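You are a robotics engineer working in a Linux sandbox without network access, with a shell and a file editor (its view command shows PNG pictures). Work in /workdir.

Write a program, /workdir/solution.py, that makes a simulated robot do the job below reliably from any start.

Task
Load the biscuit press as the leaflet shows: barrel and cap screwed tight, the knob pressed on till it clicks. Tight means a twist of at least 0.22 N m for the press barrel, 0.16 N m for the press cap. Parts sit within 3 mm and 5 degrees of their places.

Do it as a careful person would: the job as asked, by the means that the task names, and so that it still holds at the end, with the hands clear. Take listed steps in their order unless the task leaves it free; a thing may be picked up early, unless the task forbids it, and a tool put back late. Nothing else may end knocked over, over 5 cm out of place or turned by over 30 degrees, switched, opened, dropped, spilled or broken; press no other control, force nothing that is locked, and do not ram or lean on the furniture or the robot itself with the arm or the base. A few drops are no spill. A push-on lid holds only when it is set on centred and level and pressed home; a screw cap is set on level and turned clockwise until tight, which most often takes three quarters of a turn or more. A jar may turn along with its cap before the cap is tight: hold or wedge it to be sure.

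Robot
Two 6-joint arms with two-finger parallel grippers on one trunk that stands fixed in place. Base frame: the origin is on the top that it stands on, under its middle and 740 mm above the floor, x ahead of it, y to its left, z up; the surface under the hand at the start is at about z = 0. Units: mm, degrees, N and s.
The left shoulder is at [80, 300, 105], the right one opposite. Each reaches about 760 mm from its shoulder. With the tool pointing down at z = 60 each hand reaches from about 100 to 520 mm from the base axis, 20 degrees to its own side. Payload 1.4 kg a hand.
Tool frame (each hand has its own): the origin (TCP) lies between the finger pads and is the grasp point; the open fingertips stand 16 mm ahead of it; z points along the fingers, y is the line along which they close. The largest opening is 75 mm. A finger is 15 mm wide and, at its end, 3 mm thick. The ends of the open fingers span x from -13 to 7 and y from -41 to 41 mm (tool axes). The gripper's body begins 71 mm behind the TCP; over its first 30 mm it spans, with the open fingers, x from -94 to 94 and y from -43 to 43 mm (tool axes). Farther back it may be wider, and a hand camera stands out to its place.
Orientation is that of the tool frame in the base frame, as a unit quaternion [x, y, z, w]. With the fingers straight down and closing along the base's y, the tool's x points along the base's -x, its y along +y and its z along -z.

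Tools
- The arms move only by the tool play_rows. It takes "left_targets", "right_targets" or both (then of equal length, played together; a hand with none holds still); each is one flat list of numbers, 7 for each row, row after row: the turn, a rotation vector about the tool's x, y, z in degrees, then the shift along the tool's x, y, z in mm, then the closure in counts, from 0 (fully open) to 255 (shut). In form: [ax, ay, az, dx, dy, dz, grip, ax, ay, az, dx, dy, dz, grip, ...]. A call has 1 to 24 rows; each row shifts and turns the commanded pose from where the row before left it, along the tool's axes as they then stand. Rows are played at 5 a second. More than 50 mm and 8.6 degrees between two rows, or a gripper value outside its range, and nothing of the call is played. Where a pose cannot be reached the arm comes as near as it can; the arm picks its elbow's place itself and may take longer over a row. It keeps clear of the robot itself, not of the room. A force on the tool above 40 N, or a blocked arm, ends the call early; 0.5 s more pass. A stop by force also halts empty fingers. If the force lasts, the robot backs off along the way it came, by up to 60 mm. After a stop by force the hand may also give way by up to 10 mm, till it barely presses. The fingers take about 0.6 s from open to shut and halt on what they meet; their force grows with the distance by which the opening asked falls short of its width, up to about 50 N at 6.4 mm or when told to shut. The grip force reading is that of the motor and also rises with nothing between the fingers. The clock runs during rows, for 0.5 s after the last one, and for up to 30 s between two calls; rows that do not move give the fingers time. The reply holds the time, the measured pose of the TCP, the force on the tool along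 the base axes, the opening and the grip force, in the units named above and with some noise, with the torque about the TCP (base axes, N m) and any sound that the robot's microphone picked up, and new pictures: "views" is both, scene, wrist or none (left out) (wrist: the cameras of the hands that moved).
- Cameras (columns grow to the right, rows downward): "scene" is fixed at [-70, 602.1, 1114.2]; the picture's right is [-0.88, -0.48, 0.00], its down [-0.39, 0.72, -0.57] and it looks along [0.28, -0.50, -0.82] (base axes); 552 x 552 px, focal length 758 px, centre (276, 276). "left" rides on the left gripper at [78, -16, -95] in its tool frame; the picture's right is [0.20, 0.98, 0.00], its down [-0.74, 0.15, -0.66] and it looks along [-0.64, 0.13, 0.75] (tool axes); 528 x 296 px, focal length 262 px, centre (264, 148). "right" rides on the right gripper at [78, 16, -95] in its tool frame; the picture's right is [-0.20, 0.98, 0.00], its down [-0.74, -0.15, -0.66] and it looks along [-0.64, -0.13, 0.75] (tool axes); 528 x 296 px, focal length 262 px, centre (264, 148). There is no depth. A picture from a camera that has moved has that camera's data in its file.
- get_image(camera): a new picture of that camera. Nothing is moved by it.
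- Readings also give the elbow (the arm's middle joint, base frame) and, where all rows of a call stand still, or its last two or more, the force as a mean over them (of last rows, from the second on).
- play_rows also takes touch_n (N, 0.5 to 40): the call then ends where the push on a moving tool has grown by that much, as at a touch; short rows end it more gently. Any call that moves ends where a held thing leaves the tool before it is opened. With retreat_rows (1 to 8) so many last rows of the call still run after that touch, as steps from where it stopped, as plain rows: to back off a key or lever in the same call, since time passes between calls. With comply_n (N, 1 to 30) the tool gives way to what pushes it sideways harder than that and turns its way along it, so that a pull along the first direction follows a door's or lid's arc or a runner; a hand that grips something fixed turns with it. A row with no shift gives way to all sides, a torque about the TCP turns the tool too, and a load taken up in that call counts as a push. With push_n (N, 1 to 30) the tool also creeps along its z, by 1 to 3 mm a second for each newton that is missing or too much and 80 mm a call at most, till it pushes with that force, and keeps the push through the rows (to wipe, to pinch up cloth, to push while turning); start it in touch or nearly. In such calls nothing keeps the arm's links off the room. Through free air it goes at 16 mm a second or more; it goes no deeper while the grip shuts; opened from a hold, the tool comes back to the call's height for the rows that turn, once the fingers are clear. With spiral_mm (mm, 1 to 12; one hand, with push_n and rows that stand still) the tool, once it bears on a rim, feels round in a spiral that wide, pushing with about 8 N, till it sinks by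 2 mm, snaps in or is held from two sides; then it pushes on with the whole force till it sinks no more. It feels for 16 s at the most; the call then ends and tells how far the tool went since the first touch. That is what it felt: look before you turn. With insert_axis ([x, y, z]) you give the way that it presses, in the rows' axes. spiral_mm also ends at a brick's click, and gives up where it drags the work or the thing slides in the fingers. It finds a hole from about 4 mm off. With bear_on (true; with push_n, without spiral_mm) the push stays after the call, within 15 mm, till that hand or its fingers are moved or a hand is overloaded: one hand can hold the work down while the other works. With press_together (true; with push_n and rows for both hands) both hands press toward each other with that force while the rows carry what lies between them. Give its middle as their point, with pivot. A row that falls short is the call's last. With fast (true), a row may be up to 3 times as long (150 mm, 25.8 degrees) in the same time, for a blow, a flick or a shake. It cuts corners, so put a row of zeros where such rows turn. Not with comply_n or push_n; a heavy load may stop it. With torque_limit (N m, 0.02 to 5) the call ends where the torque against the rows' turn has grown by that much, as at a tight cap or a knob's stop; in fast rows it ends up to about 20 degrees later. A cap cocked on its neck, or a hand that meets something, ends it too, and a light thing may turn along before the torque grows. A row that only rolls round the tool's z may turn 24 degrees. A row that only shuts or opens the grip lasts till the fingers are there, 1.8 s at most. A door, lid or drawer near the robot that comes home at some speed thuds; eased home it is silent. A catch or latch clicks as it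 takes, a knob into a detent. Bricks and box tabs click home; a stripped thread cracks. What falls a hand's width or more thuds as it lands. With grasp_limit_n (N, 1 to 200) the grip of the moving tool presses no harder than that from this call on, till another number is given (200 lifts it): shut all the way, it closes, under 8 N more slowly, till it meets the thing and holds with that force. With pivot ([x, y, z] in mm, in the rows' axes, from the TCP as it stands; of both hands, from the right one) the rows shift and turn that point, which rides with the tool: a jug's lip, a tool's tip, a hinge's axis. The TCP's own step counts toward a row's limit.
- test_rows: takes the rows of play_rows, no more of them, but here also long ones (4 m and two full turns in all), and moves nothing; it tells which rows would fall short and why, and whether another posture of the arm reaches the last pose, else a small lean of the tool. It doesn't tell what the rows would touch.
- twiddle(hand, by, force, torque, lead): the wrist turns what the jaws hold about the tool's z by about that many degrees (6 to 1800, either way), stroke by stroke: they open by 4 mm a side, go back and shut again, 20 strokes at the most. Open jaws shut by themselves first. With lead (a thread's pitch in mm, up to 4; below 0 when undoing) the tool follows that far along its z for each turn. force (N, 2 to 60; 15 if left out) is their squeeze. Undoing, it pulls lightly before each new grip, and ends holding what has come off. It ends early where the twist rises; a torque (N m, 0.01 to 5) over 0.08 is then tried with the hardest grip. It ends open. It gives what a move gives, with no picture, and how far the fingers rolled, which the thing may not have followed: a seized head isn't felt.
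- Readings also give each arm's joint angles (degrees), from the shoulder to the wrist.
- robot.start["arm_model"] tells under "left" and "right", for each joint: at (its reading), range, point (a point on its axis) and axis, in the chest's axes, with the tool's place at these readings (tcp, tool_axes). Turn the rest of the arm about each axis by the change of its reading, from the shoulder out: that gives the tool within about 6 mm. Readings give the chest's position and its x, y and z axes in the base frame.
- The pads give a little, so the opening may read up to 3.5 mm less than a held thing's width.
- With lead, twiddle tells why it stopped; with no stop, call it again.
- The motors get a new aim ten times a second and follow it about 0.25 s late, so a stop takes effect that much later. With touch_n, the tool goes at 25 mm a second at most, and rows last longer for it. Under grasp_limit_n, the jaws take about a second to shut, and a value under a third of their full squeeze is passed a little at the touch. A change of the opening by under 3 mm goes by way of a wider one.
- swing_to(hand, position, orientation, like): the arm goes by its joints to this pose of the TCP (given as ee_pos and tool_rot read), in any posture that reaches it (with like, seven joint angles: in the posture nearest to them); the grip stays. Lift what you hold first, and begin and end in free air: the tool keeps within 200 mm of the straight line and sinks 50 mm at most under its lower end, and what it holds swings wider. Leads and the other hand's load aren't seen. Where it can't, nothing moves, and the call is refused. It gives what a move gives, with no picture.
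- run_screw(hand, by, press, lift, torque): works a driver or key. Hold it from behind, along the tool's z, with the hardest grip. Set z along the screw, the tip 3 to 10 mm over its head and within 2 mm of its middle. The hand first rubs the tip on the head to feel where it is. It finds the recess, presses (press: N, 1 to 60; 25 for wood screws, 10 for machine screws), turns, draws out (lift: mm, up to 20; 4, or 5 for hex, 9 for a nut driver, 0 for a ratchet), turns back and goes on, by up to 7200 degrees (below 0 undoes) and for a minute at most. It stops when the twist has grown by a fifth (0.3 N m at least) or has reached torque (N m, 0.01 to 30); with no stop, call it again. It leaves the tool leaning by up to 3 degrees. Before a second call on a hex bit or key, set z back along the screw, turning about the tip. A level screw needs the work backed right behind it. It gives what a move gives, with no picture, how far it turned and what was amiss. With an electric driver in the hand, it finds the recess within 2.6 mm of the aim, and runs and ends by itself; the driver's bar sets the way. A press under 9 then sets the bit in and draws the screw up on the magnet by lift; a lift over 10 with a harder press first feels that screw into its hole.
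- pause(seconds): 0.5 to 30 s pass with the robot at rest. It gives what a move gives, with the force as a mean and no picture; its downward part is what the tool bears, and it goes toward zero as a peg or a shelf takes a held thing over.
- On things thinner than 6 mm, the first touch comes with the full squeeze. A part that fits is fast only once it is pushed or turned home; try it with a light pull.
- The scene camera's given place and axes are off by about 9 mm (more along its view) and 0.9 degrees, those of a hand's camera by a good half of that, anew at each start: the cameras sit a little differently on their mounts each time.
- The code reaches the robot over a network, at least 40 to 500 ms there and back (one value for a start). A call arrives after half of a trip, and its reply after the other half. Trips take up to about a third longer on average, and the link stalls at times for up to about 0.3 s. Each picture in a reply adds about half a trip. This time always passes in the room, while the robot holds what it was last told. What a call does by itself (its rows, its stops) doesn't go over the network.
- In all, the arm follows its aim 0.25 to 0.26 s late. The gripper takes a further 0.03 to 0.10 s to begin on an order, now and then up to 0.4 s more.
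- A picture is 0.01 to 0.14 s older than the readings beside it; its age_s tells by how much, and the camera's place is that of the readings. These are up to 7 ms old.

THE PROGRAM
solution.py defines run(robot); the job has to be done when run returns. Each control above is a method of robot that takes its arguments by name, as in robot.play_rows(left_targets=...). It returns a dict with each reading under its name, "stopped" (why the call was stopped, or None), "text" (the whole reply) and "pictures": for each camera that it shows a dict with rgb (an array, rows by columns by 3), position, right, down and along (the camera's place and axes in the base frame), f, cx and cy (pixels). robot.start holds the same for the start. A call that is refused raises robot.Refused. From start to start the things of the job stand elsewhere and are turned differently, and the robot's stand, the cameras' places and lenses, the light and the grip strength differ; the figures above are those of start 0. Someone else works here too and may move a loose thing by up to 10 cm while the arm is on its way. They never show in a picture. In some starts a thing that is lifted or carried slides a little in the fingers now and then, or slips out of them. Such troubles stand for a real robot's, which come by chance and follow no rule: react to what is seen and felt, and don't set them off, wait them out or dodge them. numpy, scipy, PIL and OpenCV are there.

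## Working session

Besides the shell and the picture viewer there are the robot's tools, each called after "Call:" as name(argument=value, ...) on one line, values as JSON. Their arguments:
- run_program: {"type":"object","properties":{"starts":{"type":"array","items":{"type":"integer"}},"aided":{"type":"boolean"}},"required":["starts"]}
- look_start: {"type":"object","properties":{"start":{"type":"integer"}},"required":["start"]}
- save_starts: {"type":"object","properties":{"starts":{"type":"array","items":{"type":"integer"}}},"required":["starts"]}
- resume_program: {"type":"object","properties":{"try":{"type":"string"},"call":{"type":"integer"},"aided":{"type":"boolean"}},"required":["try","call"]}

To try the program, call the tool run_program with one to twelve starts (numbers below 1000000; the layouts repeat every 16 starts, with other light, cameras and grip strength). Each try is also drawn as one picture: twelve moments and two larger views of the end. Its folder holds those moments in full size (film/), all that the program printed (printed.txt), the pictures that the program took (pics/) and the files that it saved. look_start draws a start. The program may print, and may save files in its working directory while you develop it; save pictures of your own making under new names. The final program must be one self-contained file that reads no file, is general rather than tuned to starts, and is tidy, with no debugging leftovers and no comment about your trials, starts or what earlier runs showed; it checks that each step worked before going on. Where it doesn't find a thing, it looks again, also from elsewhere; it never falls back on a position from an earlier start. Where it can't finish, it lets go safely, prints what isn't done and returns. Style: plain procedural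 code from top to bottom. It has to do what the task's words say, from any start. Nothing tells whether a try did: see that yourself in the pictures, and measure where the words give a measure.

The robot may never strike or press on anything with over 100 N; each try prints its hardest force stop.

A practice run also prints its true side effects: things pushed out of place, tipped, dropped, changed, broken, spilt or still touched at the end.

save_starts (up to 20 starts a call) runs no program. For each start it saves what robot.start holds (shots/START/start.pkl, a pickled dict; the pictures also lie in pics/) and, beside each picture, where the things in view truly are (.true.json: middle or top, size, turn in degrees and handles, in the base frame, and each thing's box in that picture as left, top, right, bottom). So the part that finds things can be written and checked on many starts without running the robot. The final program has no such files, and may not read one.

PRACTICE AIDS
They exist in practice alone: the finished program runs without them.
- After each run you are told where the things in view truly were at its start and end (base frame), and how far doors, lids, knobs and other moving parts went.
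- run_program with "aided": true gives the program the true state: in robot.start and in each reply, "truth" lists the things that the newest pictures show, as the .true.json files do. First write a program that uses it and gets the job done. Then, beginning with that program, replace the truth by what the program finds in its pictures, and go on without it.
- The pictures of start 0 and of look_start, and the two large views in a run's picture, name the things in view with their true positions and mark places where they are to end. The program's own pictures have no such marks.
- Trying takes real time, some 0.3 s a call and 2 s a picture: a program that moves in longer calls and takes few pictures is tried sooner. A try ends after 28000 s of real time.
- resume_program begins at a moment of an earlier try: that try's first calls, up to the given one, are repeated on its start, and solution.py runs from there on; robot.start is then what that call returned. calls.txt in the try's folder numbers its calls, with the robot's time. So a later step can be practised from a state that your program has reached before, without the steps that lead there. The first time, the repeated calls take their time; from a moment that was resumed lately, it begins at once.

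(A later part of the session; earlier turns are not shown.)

```bash
cd /workdir; cat src/60_survey.py src/65_plan.py src/70_look.py
```

```text
# -------------------------------------------------------------- the survey

# Joint angles, alike for both arms, from which the hand cameras look down on the whole table.
SURVEY = np.array([(25, -18, 103, 76, 92, 58), (27, -24, 119, 57, 54, 102), (-9, -31, 119, 72, 55, 105),
                   (-13, 2, 90, 82, 61, 111), (-33, -21, 110, 79, 72, 59), (-2, -27, 114, 81, 117, -111),
                   (40, -12, 104, 77, 128, -106), (75, -25, 113, 80, 124, -101)], float)
PARKED = np.array([-15.0, -32.0, 98.0, 74.0, 90.0, 0.0])


def rise_from_start():
    """Both hands go straight up, clear of whatever stands between the fingers, and shut."""
    rows = {}
    for hand in HANDS:
        x, y, z = tool(hand)[0]
        poses = [([x, y, max(z, 140)], facing(0, 3)), ([x - 5, y, 180], facing(0, 13)), ([x - 20, y, 225], facing(0, 28))]
        rows[hand] = rows_through(hand, [aim_for(hand, np.array(p), R) for p, R in poses], 25.0)
    play(rows)
    S["grip"] = dict.fromkeys(HANDS, counts(0))
    play({hand: still(hand) for hand in HANDS})


def survey_views():
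    """Pictures of the whole table, from the hands that are free."""
    hands, views = [hand for hand in HANDS if not S["held"][hand]], []
    for hand in HANDS if "map" in S else ():
        park(hand)
    S["grip"].update(dict.fromkeys(hands, counts(0)))
    for k in range(len(SURVEY)):
        goals = {hand: SURVEY[k if hand == "left" else -1 - k] for hand in hands}
        if "map" in S:
            for hand in hands:
                try_travel(hand, goals[hand])
        else:
            play({hand: joint_rows(hand, [goals[hand]]) for hand in hands})
        views += [look(hand) for hand in hands]
    if "map" not in S:
        play({hand: joint_rows(hand, [PARKED]) for hand in hands})
    return views


# --------------------------------------------------------- planning a grasp

ORDER = ("ring", "disc", "barrel", "plain roll", "cocoa roll", "plunger", "cap", "knob")
# How a part is gripped: its width there, the force, and points on its axis as (height, how far ahead of the TCP).
GRIPS = {
    "ring": (60, 35, ((23, 8), (25, 11))),
    "disc": (50, 20, ((1, 7), (1, 15))),
    "barrel": (52, 35, ((95, 4), (78, 4))),
    "plain roll": (42, 12, ((23, 8), (24, 11))),
    "cocoa roll": (42, 12, ((23, 8), (24, 11))),
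    "plunger": (12, 35, ((90, 6), (78, 6), (80, 11))),
    "cap": (60, 35, ((12, 8), (12, 11))),
    "knob": (38, 35, ((17, 8), (15, 11), (19, 11))),
}
# Heights of a part's foot over the table: where it enters the press, where it is let go, and its place.
SEATS = {
    "disc": (41, 41, 16),
    "barrel": (30, 24, 18),
    "plain roll": (128, 119, 18),
    "cocoa roll": (128, 119, 48),
    "plunger": (128, 78, 78),
    "cap": (183, 121.5, 116),
    "knob": (183, 169, 169),
}
HOVER = 16.0  # over the entry, for a last look
FINGERTIP = 16.0  # ahead of the TCP
BACK = 45.0  # from a grasp, along the fingers
LEANS = sorted([*range(-170, 181, 10), -135, -45, 45, 135])
SPINS = np.array([rot([0, 0, bearing]) for bearing in range(0, 360, 15)])


def jaw_gap(name):
    return min(GRIPS[name][0] + 22.0, 75.0)


def with_axis(part, axis):
    """The part turned about its middle to this axis, with its y level."""
    R = rot([0, 0, bearing_of(axis)]) @ rot([0, angle(axis, UP), 0])
    return dict(part, R=R, at=middle(part) - HEIGHT[part["name"]] / 2 * R[:, 2])


def grasps(name):
    """The ways to hold a part, each as the part in the tool's frame, with a cost."""
    return [dict(new_thing(name, depth * UP - height * R[:, 2], R), cost=max(depth - GRIPS[name][2][0][1], 0) / 2)
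            for height, depth in GRIPS[name][2] for R in (facing(0, lean).T for lean in LEANS)]


def tool_poses(held, part):
    """The tool's poses, all round the part's axis, at which the held part lies where the given one does."""
    R = with_axis(part, axis_of(part))["R"] @ SPINS @ with_axis(held, axis_of(held))["R"].T
    return part["at"] - R @ held["at"], R


def pose_costs(hand, held, part):
    """What it costs to take up or set down a held part here, for each of tool_poses.

    The hand rises with the part as far as its "lift" says, and backs off without it.
    """
    name, (p, R) = part["name"], tool_poses(held, part)
    lift = part.get("lift", 35) * UP
    places = [p, p - BACK * R[:, :, 2], p + lift / 2, p + lift]
    q = joints_for(hand, np.array(places), np.array([R] * 4))
    room, gap = joint_room(q).min(0), np.full(len(p), -99.0)
    fit = (room > 5) & (np.abs(R[:, 2, 1]) < 0.3)
    if fit.any():
        balls = hand_balls(hand, jaw_gap(name))
        gaps = clearance(hand, q[:, fit].reshape(-1, 6), balls, standing(name)).reshape(4, -1)
        gap[fit] = np.minimum(gaps.min(0), (thing_distance(held, balls[:, :3]) - balls[:, 3]).min())
    lean = np.degrees(np.arccos(np.clip(-R[:, 2, 2], -1, 1)))
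    cost = (lean / 35) ** 2 + np.maximum(20 - room, 0) / 8 + np.maximum(8 - gap, 0) / 3 + 10 * np.abs(R[:, 2, 1])
    cost += 2 * np.maximum(R[:, 2, 0], 0) + (np.nan_to_num(q[0, :, 5]) / 110) ** 2 + part.get("cost", 0)
    cost += np.maximum(lean - 50, 0) / 5 * part.get("in_press", False)
    return np.where(gap > (-0.8 if name == "disc" else 1.0), cost, np.inf)


def moves_to(part, goals):
    """For each goal that one grasp can take a part to, the cheapest way; the best first."""
    ends, takes, moves = [dict(part, cost=0)], [], []
    if part["name"] in ROLLS and angle(axis_of(part), UP) > 45:
        ends.append(with_axis(ends[0], -axis_of(part)))
    for hand, held, end in product(HANDS, grasps(part["name"]), ends):
        costs, (p, R) = pose_costs(hand, held, end) + held["cost"], tool_poses(held, end)
        k = np.argmin(costs)
        takes.append({"cost": costs[k], "hand": hand, "held": held, "part": end, "p": p[k], "R": R[k]})
    for goal in goals:
        best = {"cost": np.inf}
        for take in sorted(takes, key=by_cost):
            if take["cost"] < best["cost"]:
                cost = take["cost"] + pose_costs(take["hand"], take["held"], goal).min()
                best = min(best, dict(take, cost=cost, goal=goal), key=by_cost)
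        moves += [best] * bool(best["cost"] < np.inf)
    return sorted(moves, key=by_cost)


def by_cost(option):
    return option["cost"]


def seat(name, stage):
    """A part at the press: 0 entering, 1 being let go, 2 in its place."""
    at = [*S["things"]["ring"]["at"][:2], SEATS[name][stage]]
    return dict(new_thing(name, at), lift=SEATS[name][0] + HOVER - at[2], in_press=True)


def table_goals(name, tilts, most):
    """Ways to set a part down on the bare table, far from everything; for the ring, in good reach of both arms."""
    places = np.mgrid[100:400:8.0, -340:341:8.0].reshape(2, -1).T
    gaps = [thing_distance(thing, np.c_[places, np.full(len(places), z)]) + 30 * (thing["name"] in BOARDS)
            for thing in standing(name) for z in (10, 150)]
    room = np.min(gaps + [robot_distance(np.c_[places, np.full(len(places), 10)]) - 30], 0)
    near, far = np.sort([np.linalg.norm(places - foot(hand)[:2], axis=1) for hand in HANDS], 0)
    cost = np.maximum(125 - room, 0) ** 2 / 900 + np.maximum(np.abs(near - 275) - 15, 0) / (15 if name == "ring" else 40)
    cost += np.maximum(far - 385, 0) / (30 if name == "ring" else 400)
    spots = []
    for k in np.argsort(cost):
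        if len(spots) < most and room[k] > 70 and all(norm(places[k] - places[j]) > 60 for j in spots):
            spots.append(k)
    return [dict(shifted(resting(name, places[k], tilt, heading), 6 * UP * (name == "disc")), cost=cost[k])
            for k in spots for tilt in tilts for heading in (range(0, 360, 45) if tilt % 180 else [0])]


def next_move(part):
    """The move that brings a part to its place, or else to where it can be grasped better."""
    name, tilt = part["name"], angle(axis_of(part), UP)
    places = table_goals(name, [0], 4) if name == "ring" else [seat(name, 1)]
    moves = moves_to(part, places)[:1]
    for tilts, most in (([0], 2), ([99 if name == "plunger" else 95 if tilt > 110 else 90] * (tilt > 45), 8), ([180] * (tilt > 110), 2)):
        if not moves or min(moves, key=by_cost)["cost"] > 9:
            for move in moves_to(part, table_goals(name, tilts, 4))[:most]:
                onward = [step["cost"] for step in moves_to(move["goal"], places)]
                moves.append(dict(move, cost=move["cost"] + 2 + min(onward + [12 + angle(axis_of(move["goal"]), UP) / 10])))
    if not moves:
        raise Trouble("there is no way to grasp the %s" % name)
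    return min(moves, key=by_cost)


# ------------------------------------------------------------- close looks

FOUND = 0.3  # the fit at which a part is taken as found
STILL_THERE = 0.15  # the fit at which it is taken to be where it was


@cache
def gazes():
    """Ways to look at a place: the tool's axes, where the place is in the camera's frame, and a cost."""
    turns = [(facing(bearing, lean, bank), abs(bank) / 30) for bearing in range(0, 360, 15)
             for lean in (-15, 0, 15, 30, 45) for bank in (0, -30, 30)]
    spots = [(far * unit([aside, -0.15 * bool(aside), 1]), far / 60 + 2 * abs(aside))
             for far in (180, 230, 290, 350) for aside in (0, -0.45, 0.45)]
    return [np.array(column) for column in zip(*((R, spot, a + b) for R, a in turns for spot, b in spots))]


def viewpoints(hand, place, name, earlier, others):
    """Joint readings from which a hand's camera sees a place well, and what each costs."""
    (R, spot, cost), (mount_c, mount_R) = gazes(), mount(hand, S["error"][hand])
    gaze = (R @ mount_R @ spot[:, :, None])[:, :, 0]
    q = joints_for(hand, place - gaze - R @ mount_c, R)
    fit = joint_room(q) > 8
    q, cost, gaze = q[fit], cost[fit], gaze[fit] / np.linalg.norm(gaze[fit], axis=1, keepdims=True)
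    cost = cost + ((np.degrees(np.arccos(-gaze[:, 2])) - 45) / 20) ** 2
    cost += np.linalg.norm(q - read_joints(hand), axis=1) / 100 + S["chance"].uniform(0, 1, len(q))
    for view in earlier:
        cost += 7 * (gaze @ unit(place - view["c"])) ** 2
    line = place - gaze[:, None] * np.arange(25, 180, 10)[:, None]
    for thing in standing(name, *BASES):
        cost += np.clip(20 - thing_distance(thing, line).min(1), 0, 20) / 4
    if others and len(q):
        points, radii = arm_balls(OTHER[hand], others[0][None], body_balls(OTHER[hand], 40))
        apart = (cdist(line[:, 3:].reshape(-1, 3), points[0]) - radii).reshape(len(line), -1).min(1)
        cost += np.clip(25 - apart, 0, 25) / 5
    options = []
    for batch in np.split(np.argsort(cost), range(40, len(q), 40)):
        if len(batch) and len(options) < 6:
            gaps = clearance(hand, q[batch], hand_balls(hand, 75), standing(), others)
            options += [{"cost": cost[k], "hand": hand, "q": q[k]} for k in batch[gaps > 25]]
    return options


def go_to_look(place, name, hands, earlier, then=()):
    """Take a camera close to a place, to another side of it than the earlier views; its hand, if one gets there.

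    If the other hand is at work, it keeps room to go on through the joint readings in then.
    """
    options = []
    for k, hand in enumerate(hands):
        others = [read_joints(OTHER[hand]), *then] if S["held"][OTHER[hand]] else []
        options += [dict(option, cost=option["cost"] + 3 * k) for option in viewpoints(hand, place, name, earlier, others)]
    for option in sorted(options, key=by_cost)[:6]:
        hand = option["hand"]
        if not S["held"][OTHER[hand]]:
            park(OTHER[hand])
        S["grip"][hand] = counts(75)
        if try_travel(hand, option["q"], [(OTHER[hand], q) for q in then], 2):
            return hand
    return None


def look_around(place, name):
    """Two close pictures of a place from different sides."""
    hands = sorted((hand for hand in HANDS if not S["held"][hand]), key=lambda hand: norm(place - foot(hand)))
    views = []
    for _ in range(2):
        chosen = go_to_look(place, name, hands, views)
        if chosen:
            views.append(look(chosen))
            hands.sort(key=lambda hand: hand != chosen)
    return views


def park(hand):
    if norm(read_joints(hand) - PARKED) > 10:
        travel(hand, PARKED)


def recognise(name, place, views):
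    """A part as close views show it near a place: resting as usual or, if that fits badly, leaning on something."""
    parts = best_fits(stances(name, place), views, 18)
    if 0.05 < parts[0]["fit"] < FOUND + 0.1:
        leaning = best_first([judged(fit_anyhow(part, views, 12, 20), views) for part in parts[:3]])[0]
        if leaning["fit"] > max(parts[0]["fit"], FOUND) + 0.08:
            return leaning
    return parts[0]


def locate(name):
    """Look closely at a part where it was last seen; if it is not there, search nearby and then everywhere."""
    places, seen = [middle(S["things"][name])] if name in S["things"] else [], []
    for search in ("known place", "nearby", "whole table", "whole table"):
        if search == "whole table":
            seen = seen + survey_views()
        if search != "known place" and seen:
            places = distinct(find_part(name, seen))
        for place in places[:3]:
            views = look_around(place, name)
            part = recognise(name, place, views)
            if part["fit"] > FOUND:
                S["things"][name] = part
                note_known_table()
                return part
            seen += views
    raise Trouble("the %s is nowhere to be seen" % name)


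def distinct(parts):
    places = []
    for part in parts:
        if part["fit"] > STILL_THERE and all(norm(middle(part) - place) > 30 for place in places):
            places.append(middle(part))
    return places


def see_again(part, views):
    """A resting part fitted to new views of its place."""
    near, wide = (fit_resting(search_thing(part, views, standing(part["name"]), shifts), views)
                  for shifts in (level_shifts(3, 1), level_shifts(16, 1.5)))
    part = wide if wide["fit"] > max(near["fit"] + 0.06, FOUND) else near
    if part["fit"] < STILL_THERE:
        raise Trouble("the %s is not where it was" % part["name"])
    return part


def see_held(hand, views):
    """Measure how the held part lies between the fingers, where it may have slid or turned."""
    p, R = tool(hand)
    held, others = S["held"][hand], standing()
    guesses = [search_thing(placed(held, p, R @ rot([0, turn, 0])), views, others,
                            level_shifts(9, 1.5)[:, [0, 2, 1]] @ R.T) for turn in range(-24, 25, 4)]
    spread = [3, 0.4, 3, 0.5, 6, 0.5]
    same, slid = (fit_thing(part, views, others, spread, R, (3, 2, 2, 1.5, 1.2))
                  for part in (placed(held, p, R), max(guesses, key=lambda part: part["fit"])))
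    part = slid if slid["fit"] > same["fit"] + 0.04 else same
    S["held"][hand] = in_frame(part, p, R)
    for view in views:
        view["held"] = [part]


def see_press(views):
    """Measure anew where the press stands, and the plunger in it."""
    ring = S["things"]["ring"] = see_again(S["things"]["ring"], views)
    if "plunger" in S["press"] and "cap" not in S["press"]:
        plunger = fit_thing(placed(S["press"]["plunger"], ring["at"], ring["R"]), views, standing("plunger"),
                            [1, 1, 0.5, 0.5, 0.5, 0.1], widths=(3, 2, 1.5, 1.2))
        S["press"]["plunger"] = in_frame(plunger, ring["at"], ring["R"])


def seated_error(name, height, views):
    """How far a part at the press is from this height and from upright, as a share of what is allowed."""
    expected = new_thing(name, [*S["things"]["ring"]["at"][:2], height])
    others = standing(name)
    part = search_thing(expected, views, others, np.arange(-8, 8.1)[:, None] * UP)
    part = fit_thing(part, views, others, [1.5, 1.5, 3, 2, 2, 0.1], widths=(3, 2, 1.5, 1.2))
    if part["fit"] < STILL_THERE:
        return np.inf
    return max(abs(part["at"][2] - height) / 2.5, angle(axis_of(part), UP) / 4)
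```

```bash
cd /workdir; cat src/75_handle.py src/80_screw.py src/90_run.py
```

```text
# ------------------------------------------------- taking up and setting down

def take(move_plan):
    """Grasp a part, looking at it on the way in, and lift it."""
    hand, part, p, R = (move_plan[key] for key in ("hand", "part", "p", "R"))
    name, lift = part["name"], part.get("lift", 35) * UP
    width, force, _ = GRIPS[name]
    park(OTHER[hand])
    S["grip"][hand] = counts(jaw_gap(name))
    travel(hand, joints_for(hand, p - BACK * R[:, 2], R), joints_for(hand, np.array([p, p + lift]), R))
    settle(hand, p - BACK * R[:, 2], R, 2.0, 3)
    for back in (20, 0):
        seen = see_again(part, [look(hand)])
        p, part = p + middle(seen) - middle(part), seen
        if move(hand, p - back * R[:, 2], R, 8)["stopped"] or norm(tool(hand)[0] - p) > back + 10:
            raise Bump("the fingers met something on the way to the %s" % name)
    settle(hand, p, R, 0.9, 4)
    part = see_again(part, [look(hand)])
    if name == "disc" and move_plan["held"]["cost"]:
        move(hand, p, R, push=2.5)
    set_jaws(hand, 0, grasp_limit_n=force)
    if abs(opening(hand) - width + 1) > 3.5:
        raise Trouble("the fingers did not close on the %s" % name)
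    held = in_frame(part, *tool(hand))
    S["held"][hand] = shifted(held, -middle(held) * [0, 1, 0])
    move(hand, p + lift, R, 12)
    see_held(hand, [look(hand)])


def pose_for(hand, goal, R, height):
    """The tool's pose, turned least from R, that holds its part like the goal, with its foot at this height."""
    held = S["held"][hand]
    R = turn_onto(R @ axis_of(held), axis_of(goal)) @ R
    return np.r_[goal["at"][:2], height] - R @ held["at"], R


def bring(hand, goal):
    """Carry the held part over its goal; the tool's orientation there, and the joint readings for going down and off."""
    costs = pose_costs(hand, S["held"][hand], goal)
    if costs.min() == np.inf:
        raise Trouble("the %s cannot be put down as it is held" % goal["name"])
    p, R = (poses[np.argmin(costs)] for poses in tool_poses(S["held"][hand], goal))
    over, *onward = joints_for(hand, np.array([p + goal.get("lift", 25) * UP, p, p - BACK * R[:, 2]]), R)
    park(OTHER[hand])
    travel(hand, over, onward)
    return R, onward


def let_go(hand):
    """Open the fingers where they are, without a push and just a little at first, and back off."""
    p, R = tool(hand)
    name, S["held"][hand] = S["held"][hand]["name"], None
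    move(hand, p, R)
    set_jaws(hand, GRIPS[name][0] + 6)
    S["grip"][hand] = counts(GRIPS[name][0] + 6 if name == "disc" else jaw_gap(name))
    play({hand: still(hand, 2)})
    move(hand, p - BACK * R[:, 2], R, 12)


def set_down(hand, goal):
    R, _ = bring(hand, goal)
    see_held(hand, [look(hand)])
    for height in (12, 6, 1, -2):
        p, R = pose_for(hand, goal, R, goal["at"][2] + height)
        if move(hand, p, R, 6)["stopped"] or tool(hand)[0][2] > p[2] + 11:
            raise Bump("something is in the way of the %s" % goal["name"])
    S["things"][goal["name"]] = {key: goal[key] for key in ("name", "at", "R")}
    let_go(hand)


# -------------------------------------------------------- building the press

GENTLE = 3.5  # N, the push with which a part is led in


def lower(hand, goal, R, height):
    """Lower the held part to a height with a gentle push; if it bears on a rim, feel round for the way in."""
    p, R = pose_for(hand, goal, R, height)
    for radius, start in product((0.0, 2.0, 3.5, 5.0), (0, 180)):
        if radius:
            middle_point = np.r_[p[:2], tool(hand)[0][2]]
            places = [middle_point + radius * level(start + turn) for turn in range(0, 181, 20)]
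            play({hand: rows_through(hand, [aim_for(hand, place, R, GENTLE) for place in places], 4)})
            if tool(hand)[0][2] > middle_point[2] - 2:
                continue
        push = 0.0
        for _ in range(3):
            move(hand, p, R, 4, push)
            short = tool(hand)[0][2] - p[2]
            if short < 2.5:
                return
            push = min(push + short * stiffness(hand), GENTLE - short * stiffness(hand))
            if push <= 0:
                break
    raise Trouble("the %s does not go in" % goal["name"])


def line_up(hand, name, R, height, on_rod=False):
    """Hold the part at a height over the press's mouth, or its rod, as both cameras see them."""
    for _ in range(2):
        views = [look(camera) for camera in HANDS]
        see_held(hand, views)
        see_press(views)
        goal = seat(name, 1)
        if on_rod:
            ring = S["things"]["ring"]
            goal["at"] = on_axis(placed(S["press"]["plunger"], ring["at"], ring["R"]), HEIGHT["plunger"])
        p, R = pose_for(hand, goal, R, height)
        far = norm((p - tool(hand)[0])[:2])
        move(hand, p, R, 6)
        settle(hand, p, R)
        if far < 2.5:
            break
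    return goal, R


def foot_height(hand):
    return placed(S["held"][hand], *tool(hand))["at"][2]


def press_home(hand, goal, R):
    """Press the knob onto the rod, harder and harder, till it clicks or is down."""
    for push in (4, 8, 12, 16, 20, 25):
        if not S["clicked"]:
            move(hand, *pose_for(hand, goal, R, foot_height(hand)), 3, push)
    if not S["clicked"] and foot_height(hand) > goal["at"][2] + 2:
        raise Trouble("the knob does not click")


def go_in(hand, name, R):
    """Lead the held part from over the press to where it is let go."""
    entry, release, _ = SEATS[name]
    goal, R = line_up(hand, name, R, entry + 4, name in ("cap", "knob"))
    if name == "cap":
        for height in (entry - 23, SEATS["plunger"][0] + 10):
            lower(hand, goal, R, height)
        goal, R = line_up(hand, name, R, SEATS["plunger"][0] + 5)
    elif release < entry - 9:
        lower(hand, goal, R, entry - (4.5 if name == "knob" else 7))
    if name == "knob":
        press_home(hand, goal, R)
    else:
        lower(hand, goal, R, release)


def insert(hand, name):
    """Put the held part into or onto the press, while the other hand's camera watches."""
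    entry = SEATS[name][0]
    S["held"][hand]["tries"] = S["held"][hand].get("tries", 0) + 1
    R, onward = bring(hand, seat(name, 1))
    go_to_look(np.r_[seat(name, 0)["at"][:2], min(entry, 160)], "ring", [OTHER[hand]], [look(hand)], onward)
    S["clicked"] = False
    try:
        go_in(hand, name, R)
    except Trouble:
        if S["held"][hand]:
            p, R = tool(hand)
            move(hand, p + (entry + HOVER - foot_height(hand)) * UP, R, 8)
        raise
    S["things"][name] = seat(name, 1)
    let_go(hand)


def is_at_press(name):
    """Whether a part was last seen at the press."""
    if name == "ring" or not {name, "ring"} <= set(S["things"]):
        return name in S["press"]
    return norm((S["things"][name]["at"] - S["things"]["ring"]["at"])[:2]) < 60


def is_seated(name, stage, views=()):
    """Whether a part sits at the press as it should, by the given views or else by new ones.

    If it does, it counts as a member of the press from then on.
    """
    height, last_seen = SEATS[name][stage], S["things"].pop(name, None)
    S["press"][name] = new_thing(name, height * UP)
    for fresh in (False, True, True):
        if fresh:
            views = look_around(seat(name, stage)["at"] + 10 * UP, "ring")
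        if views:
            see_press(views)
            if seated_error(name, height, views) < 1 or name == "knob" and S["clicked"]:
                return True
    if last_seen:
        S["things"][name] = last_seen
        del S["press"][name]
    return False


def find_at_press(name):
    """A part that is in or on the press but not in its place, as it sits there; None if it is not there."""
    entry, _, final = SEATS[name]
    views = look_around(seat(name, 1)["at"], "ring")
    part = fit_anyhow(seat(name, 2), views, 3, entry - final + 4)
    S["press"].pop(name, None)
    if part["fit"] > FOUND:
        S["things"][name] = dict(part, lift=entry + HOVER - part["at"][2])
        return S["things"][name]
    return None


def nudge(disc):
    """With the shut fingertips, draw a disc that leans on the ring's rim towards its low side, so that it drops in."""
    options = [(pose_costs(hand, held, seat("disc", 1)), hand, held) for hand, held in product(HANDS, grasps("disc"))]
    costs, hand, held = min(options, key=lambda option: option[0].min())
    way, R = level(bearing_of(axis_of(disc))), tool_poses(held, seat("disc", 1))[1][np.argmin(costs)]
    p = middle(disc) - 8 * way + 3 * UP - FINGERTIP * R[:, 2]
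    park(OTHER[hand])
    S["grip"][hand] = counts(0)
    travel(hand, joints_for(hand, p + 40 * UP, R))
    look(hand)
    settle(hand, p + 12 * UP, R)
    move(hand, p, R, 4, 2.0)
    move(hand, p + 8 * way - 3 * UP, R, 2, 2.0)
    move(hand, p + 8 * way + 40 * UP, R, 10)


# ----------------------------------------------------------------- screwing

# The twist (N m) at which turning ends, well over what is asked, and the push (N) that keeps the ring from turning along.
TIGHT = {"barrel": (0.33, 27.0), "cap": (0.26, 23.0)}
PITCH = 3.0
RUN_IN = 540.0  # degrees that are turned with a light push


def stroke_range(name):
    """The hand, its lean and the bearings, first and last, through which it can turn a part of the press."""
    height, depth = GRIPS[name][2][0]
    best = (0,)
    for hand, lean in product(HANDS, (0, 10, 20, 30)):
        bearings = bearing_of(S["things"]["ring"]["at"] - foot(hand)) + np.arange(100, -101, -4)
        R = np.array([facing(bearing, lean) for bearing in bearings])
        fit = np.ones(len(R), bool)
        for stage in (1, 2):
            q = joints_for(hand, on_axis(seat(name, stage), height) - depth * R[:, :, 2], R)
            fit &= joint_room(q) > 8
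            if fit.any():
                fit[fit] = clearance(hand, q[fit], hand_balls(hand, 75), standing(name)) > 3
        for run in np.split(np.arange(len(R)), np.flatnonzero(~fit)):
            run = run[fit[run]]
            if len(run) > 8 and len(run) - lean > best[0] - 40:
                best = (len(run) - lean + 40, hand, lean, bearings[run[0]], bearings[run[-1]])
    if len(best) == 1:
        raise Trouble("no hand can turn the %s where the press stands" % name)
    return best[1:]


def turn_pose(name, grip_point, lean, bearing):
    R = facing(bearing, lean)
    return grip_point - GRIPS[name][2][0][1] * R[:, 2], R


def swing(hand, name, grip_point, lean, start, end, push=0.0, pace=7.5, **options):
    """Turn the hand about the press's axis; the bearing that it gets to, and whether a twist stopped it."""
    bearings = np.linspace(start, end, int(abs(end - start) / pace) + 2)
    poses = [aim_for(hand, *turn_pose(name, grip_point, lean, bearing), push) for bearing in bearings]
    play({hand: rows_through(hand, poses[:1], 5)})
    reply = play({hand: rows_through(hand, poses[1:], 40)}, **options)
    R, mean = tool(hand)[1], (start + end) / 2
    reached = mean + (bearing_of(np.cross(R[:, 1], UP)) - mean + 180) % 360 - 180
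    return reached, "torque" in (reply["stopped"] or "")


def ease_off(hand, name, grip_point, lean, bearing):
    """Take off the push and let go; where the press has crept, the hand and the grip point follow it first."""
    p, R = turn_pose(name, grip_point, lean, bearing)
    move(hand, p, R, 5)
    crept = (tool(hand)[0] - p) * [1, 1, 0]
    if norm(crept) > 3:
        grip_point += crept
        S["things"]["ring"] = shifted(S["things"]["ring"], crept)
        move(hand, p + crept, R, 5)
    set_jaws(hand, 75)


def tighten(name):
    """Screw a part down stroke by stroke, pushing the press onto the table so that its ring stays put."""
    twist, push = TIGHT[name]
    hand, lean, first, last = stroke_range(name)
    grip_point, bearing = on_axis(seat(name, 1), GRIPS[name][2][0][0]), (first + last) / 2
    turned, stops = (SEATS[name][1] - S["press"][name]["at"][2]) / PITCH * 360, 0
    grip_point[2] -= turned / 360 * PITCH
    park(OTHER[hand])
    S["grip"][hand] = counts(75)
    travel(hand, joints_for(hand, *turn_pose(name, grip_point + 38 * UP, lean + 10, bearing)))
    see_press([look(hand)])
    grip_point[:2] = S["things"]["ring"]["at"][:2]
    move(hand, *turn_pose(name, grip_point, lean, bearing), 8)
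    while stops < 2:
        if turned > 1500:
            raise Trouble("the %s does not get tight" % name)
        swing(hand, name, grip_point, lean, bearing, first)
        settle(hand, *turn_pose(name, grip_point, lean, first), 0.8)
        set_jaws(hand, 0, grasp_limit_n=200)
        if abs(opening(hand) - GRIPS[name][0] + 1) > 3.5:
            raise Trouble("the fingers did not close on the %s" % name)
        bearing, stopped = first, True
        while stopped and stops < 2 and bearing > last + 15:
            start, hard = bearing, turned > RUN_IN or stops > 0
            bearing, stopped = swing(hand, name, grip_point, lean, start, last, push if hard else 9.0, torque_limit=twist)
            turned += start - bearing
            stops = stops * (start - bearing < 15) + 1 if stopped else 0
        if stops == 2:
            bearing, _ = swing(hand, name, grip_point, lean, bearing, bearing - 12, push, 3.0)
        ease_off(hand, name, grip_point, lean, bearing)
        height = SEATS[name][2] if stops == 2 else max(SEATS[name][1] - turned / 360 * PITCH, SEATS[name][2])
        S["press"][name], grip_point[2] = new_thing(name, height * UP), height + GRIPS[name][2][0][0]
    swing(hand, name, grip_point, lean, bearing, (first + last) / 2)
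    move(hand, *turn_pose(name, grip_point + 38 * UP, lean + 10, (first + last) / 2), 12)
    if not is_seated(name, 2):
        raise Trouble("the %s is tight but not down" % name)


# ------------------------------------------------------------ the whole job

TRIES = 10


def find_parts(views):
    """Note where the views show the parts that are loose and in no hand."""
    for name in COLOUR_OF:
        if not holder(name) and not is_at_press(name):
            parts = find_part(name, views)
            if parts and parts[0]["fit"] > 0.25:
                S["things"][name] = parts[0]


def survey():
    """Calibrate the arms on a first look over the table, and find all things."""
    rise_from_start()
    views = survey_views()
    calibrate(views)
    find_boards(views)
    find_leaflet(views)
    find_parts(views)
    disc = S["things"].get("disc")
    if disc and disc["at"][2] > ground(disc["at"]) + 6:
        S["things"]["stand"] = new_thing("stand", [*disc["at"][:2], ground(disc["at"])])
    note_known_table()


def holder(name):
    return next((hand for hand, part in S["held"].items() if part and part["name"] == name), None)


def put_in_place(name):
    """Bring a part to its place, by way of the table if it has to be grasped anew."""
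    stage = 1 if name in TIGHT else 2
    for _ in range(4):
        hand, part = holder(name), None
        if hand is None and is_at_press(name):
            if is_seated(name, stage):
                return
            part = find_at_press(name)
        if part and name == "disc":
            nudge(part)
            continue
        if hand is None:
            move_plan = next_move(part or locate(name))
            hand, goal = move_plan["hand"], move_plan["goal"]
            take(move_plan)
        else:
            goal = goal_for_held(hand)
        if goal.get("in_press"):
            insert(hand, name)
            if is_seated(name, stage, [look(camera) for camera in HANDS]):
                return
        else:
            set_down(hand, goal)
            if name == "ring" and angle(axis_of(locate(name)), UP) < 5:
                return
    raise Trouble("the %s does not get to its place" % name)


def table_goal(hand):
    """The best way to set the held part down on the table."""
    held = S["held"][hand]
    goals = table_goals(held["name"], [0], 4) + [dict(goal, cost=10) for goal in table_goals(held["name"], [90], 3)]
    return min(goals, key=lambda goal: pose_costs(hand, held, goal).min())


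def goal_for_held(hand):
    """Where a part goes that is still in the hand after a mishap: to its place if it can, else to the table."""
    held = S["held"][hand]
    name = held["name"]
    if name != "ring" and held.get("tries", 0) < 3 and pose_costs(hand, held, seat(name, 1)).min() < np.inf:
        return seat(name, 1)
    return table_goal(hand)


def back_off():
    """After a mishap, take the hands out of touch with everything."""
    for hand in HANDS:
        p, R = tool(hand)
        if S["held"][hand] is None and S["grip"][hand] == 255 and opening(hand) > 3:
            move(hand, p, R)
            set_jaws(hand, min(opening(hand) + 20, 75))
        if clearance(hand, read_joints(hand), body_balls(hand), standing())[0] < 15:
            way = UP if S["held"][hand] else -R[:, 2]
            for far in (45, 25, 10):
                if joint_room(joints_for(hand, p + far * way, R)) > 0:
                    move(hand, p + far * way, R, 10)
                    break


def recover(name, trouble):
    """After a mishap, get the hands free and look again at what may have moved."""
    back_off()
    for hand in HANDS:
        park(hand)
    if isinstance(trouble, Bump):
        find_parts(survey_views())
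    if name != "ring":
        locate("ring")


def keep_trying(step, name):
    S["barred"], mishap = {hand: [] for hand in HANDS}, None
    for _ in range(TRIES):
        try:
            if mishap:
                recover(name, mishap)
            return step(name)
        except Trouble as trouble:
            print("Trying again, for", trouble)
            mishap = trouble
    raise Trouble("the %s could not be fitted" % name)


def clear_hand(hand):
    """Set down what the hand holds and take it out of the way."""
    for _ in range(3):
        try:
            back_off()
            if S["held"][hand]:
                set_down(hand, table_goal(hand))
            return park(hand)
        except Trouble as trouble:
            print("The %s hand is not clear yet, for %s" % (hand, trouble))


def run(robot):
    begin(robot)
    done = []
    try:
        survey()
        for name in ORDER:
            keep_trying(put_in_place, name)
            if name in TIGHT:
                keep_trying(tighten, name)
            done.append(name)
        print("The press is loaded.")
    except Trouble as trouble:
        print("Given up, for %s. Not done: %s." % (trouble, ", ".join(ORDER[len(done):])))
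    for hand in HANDS:
        clear_hand(hand)
```

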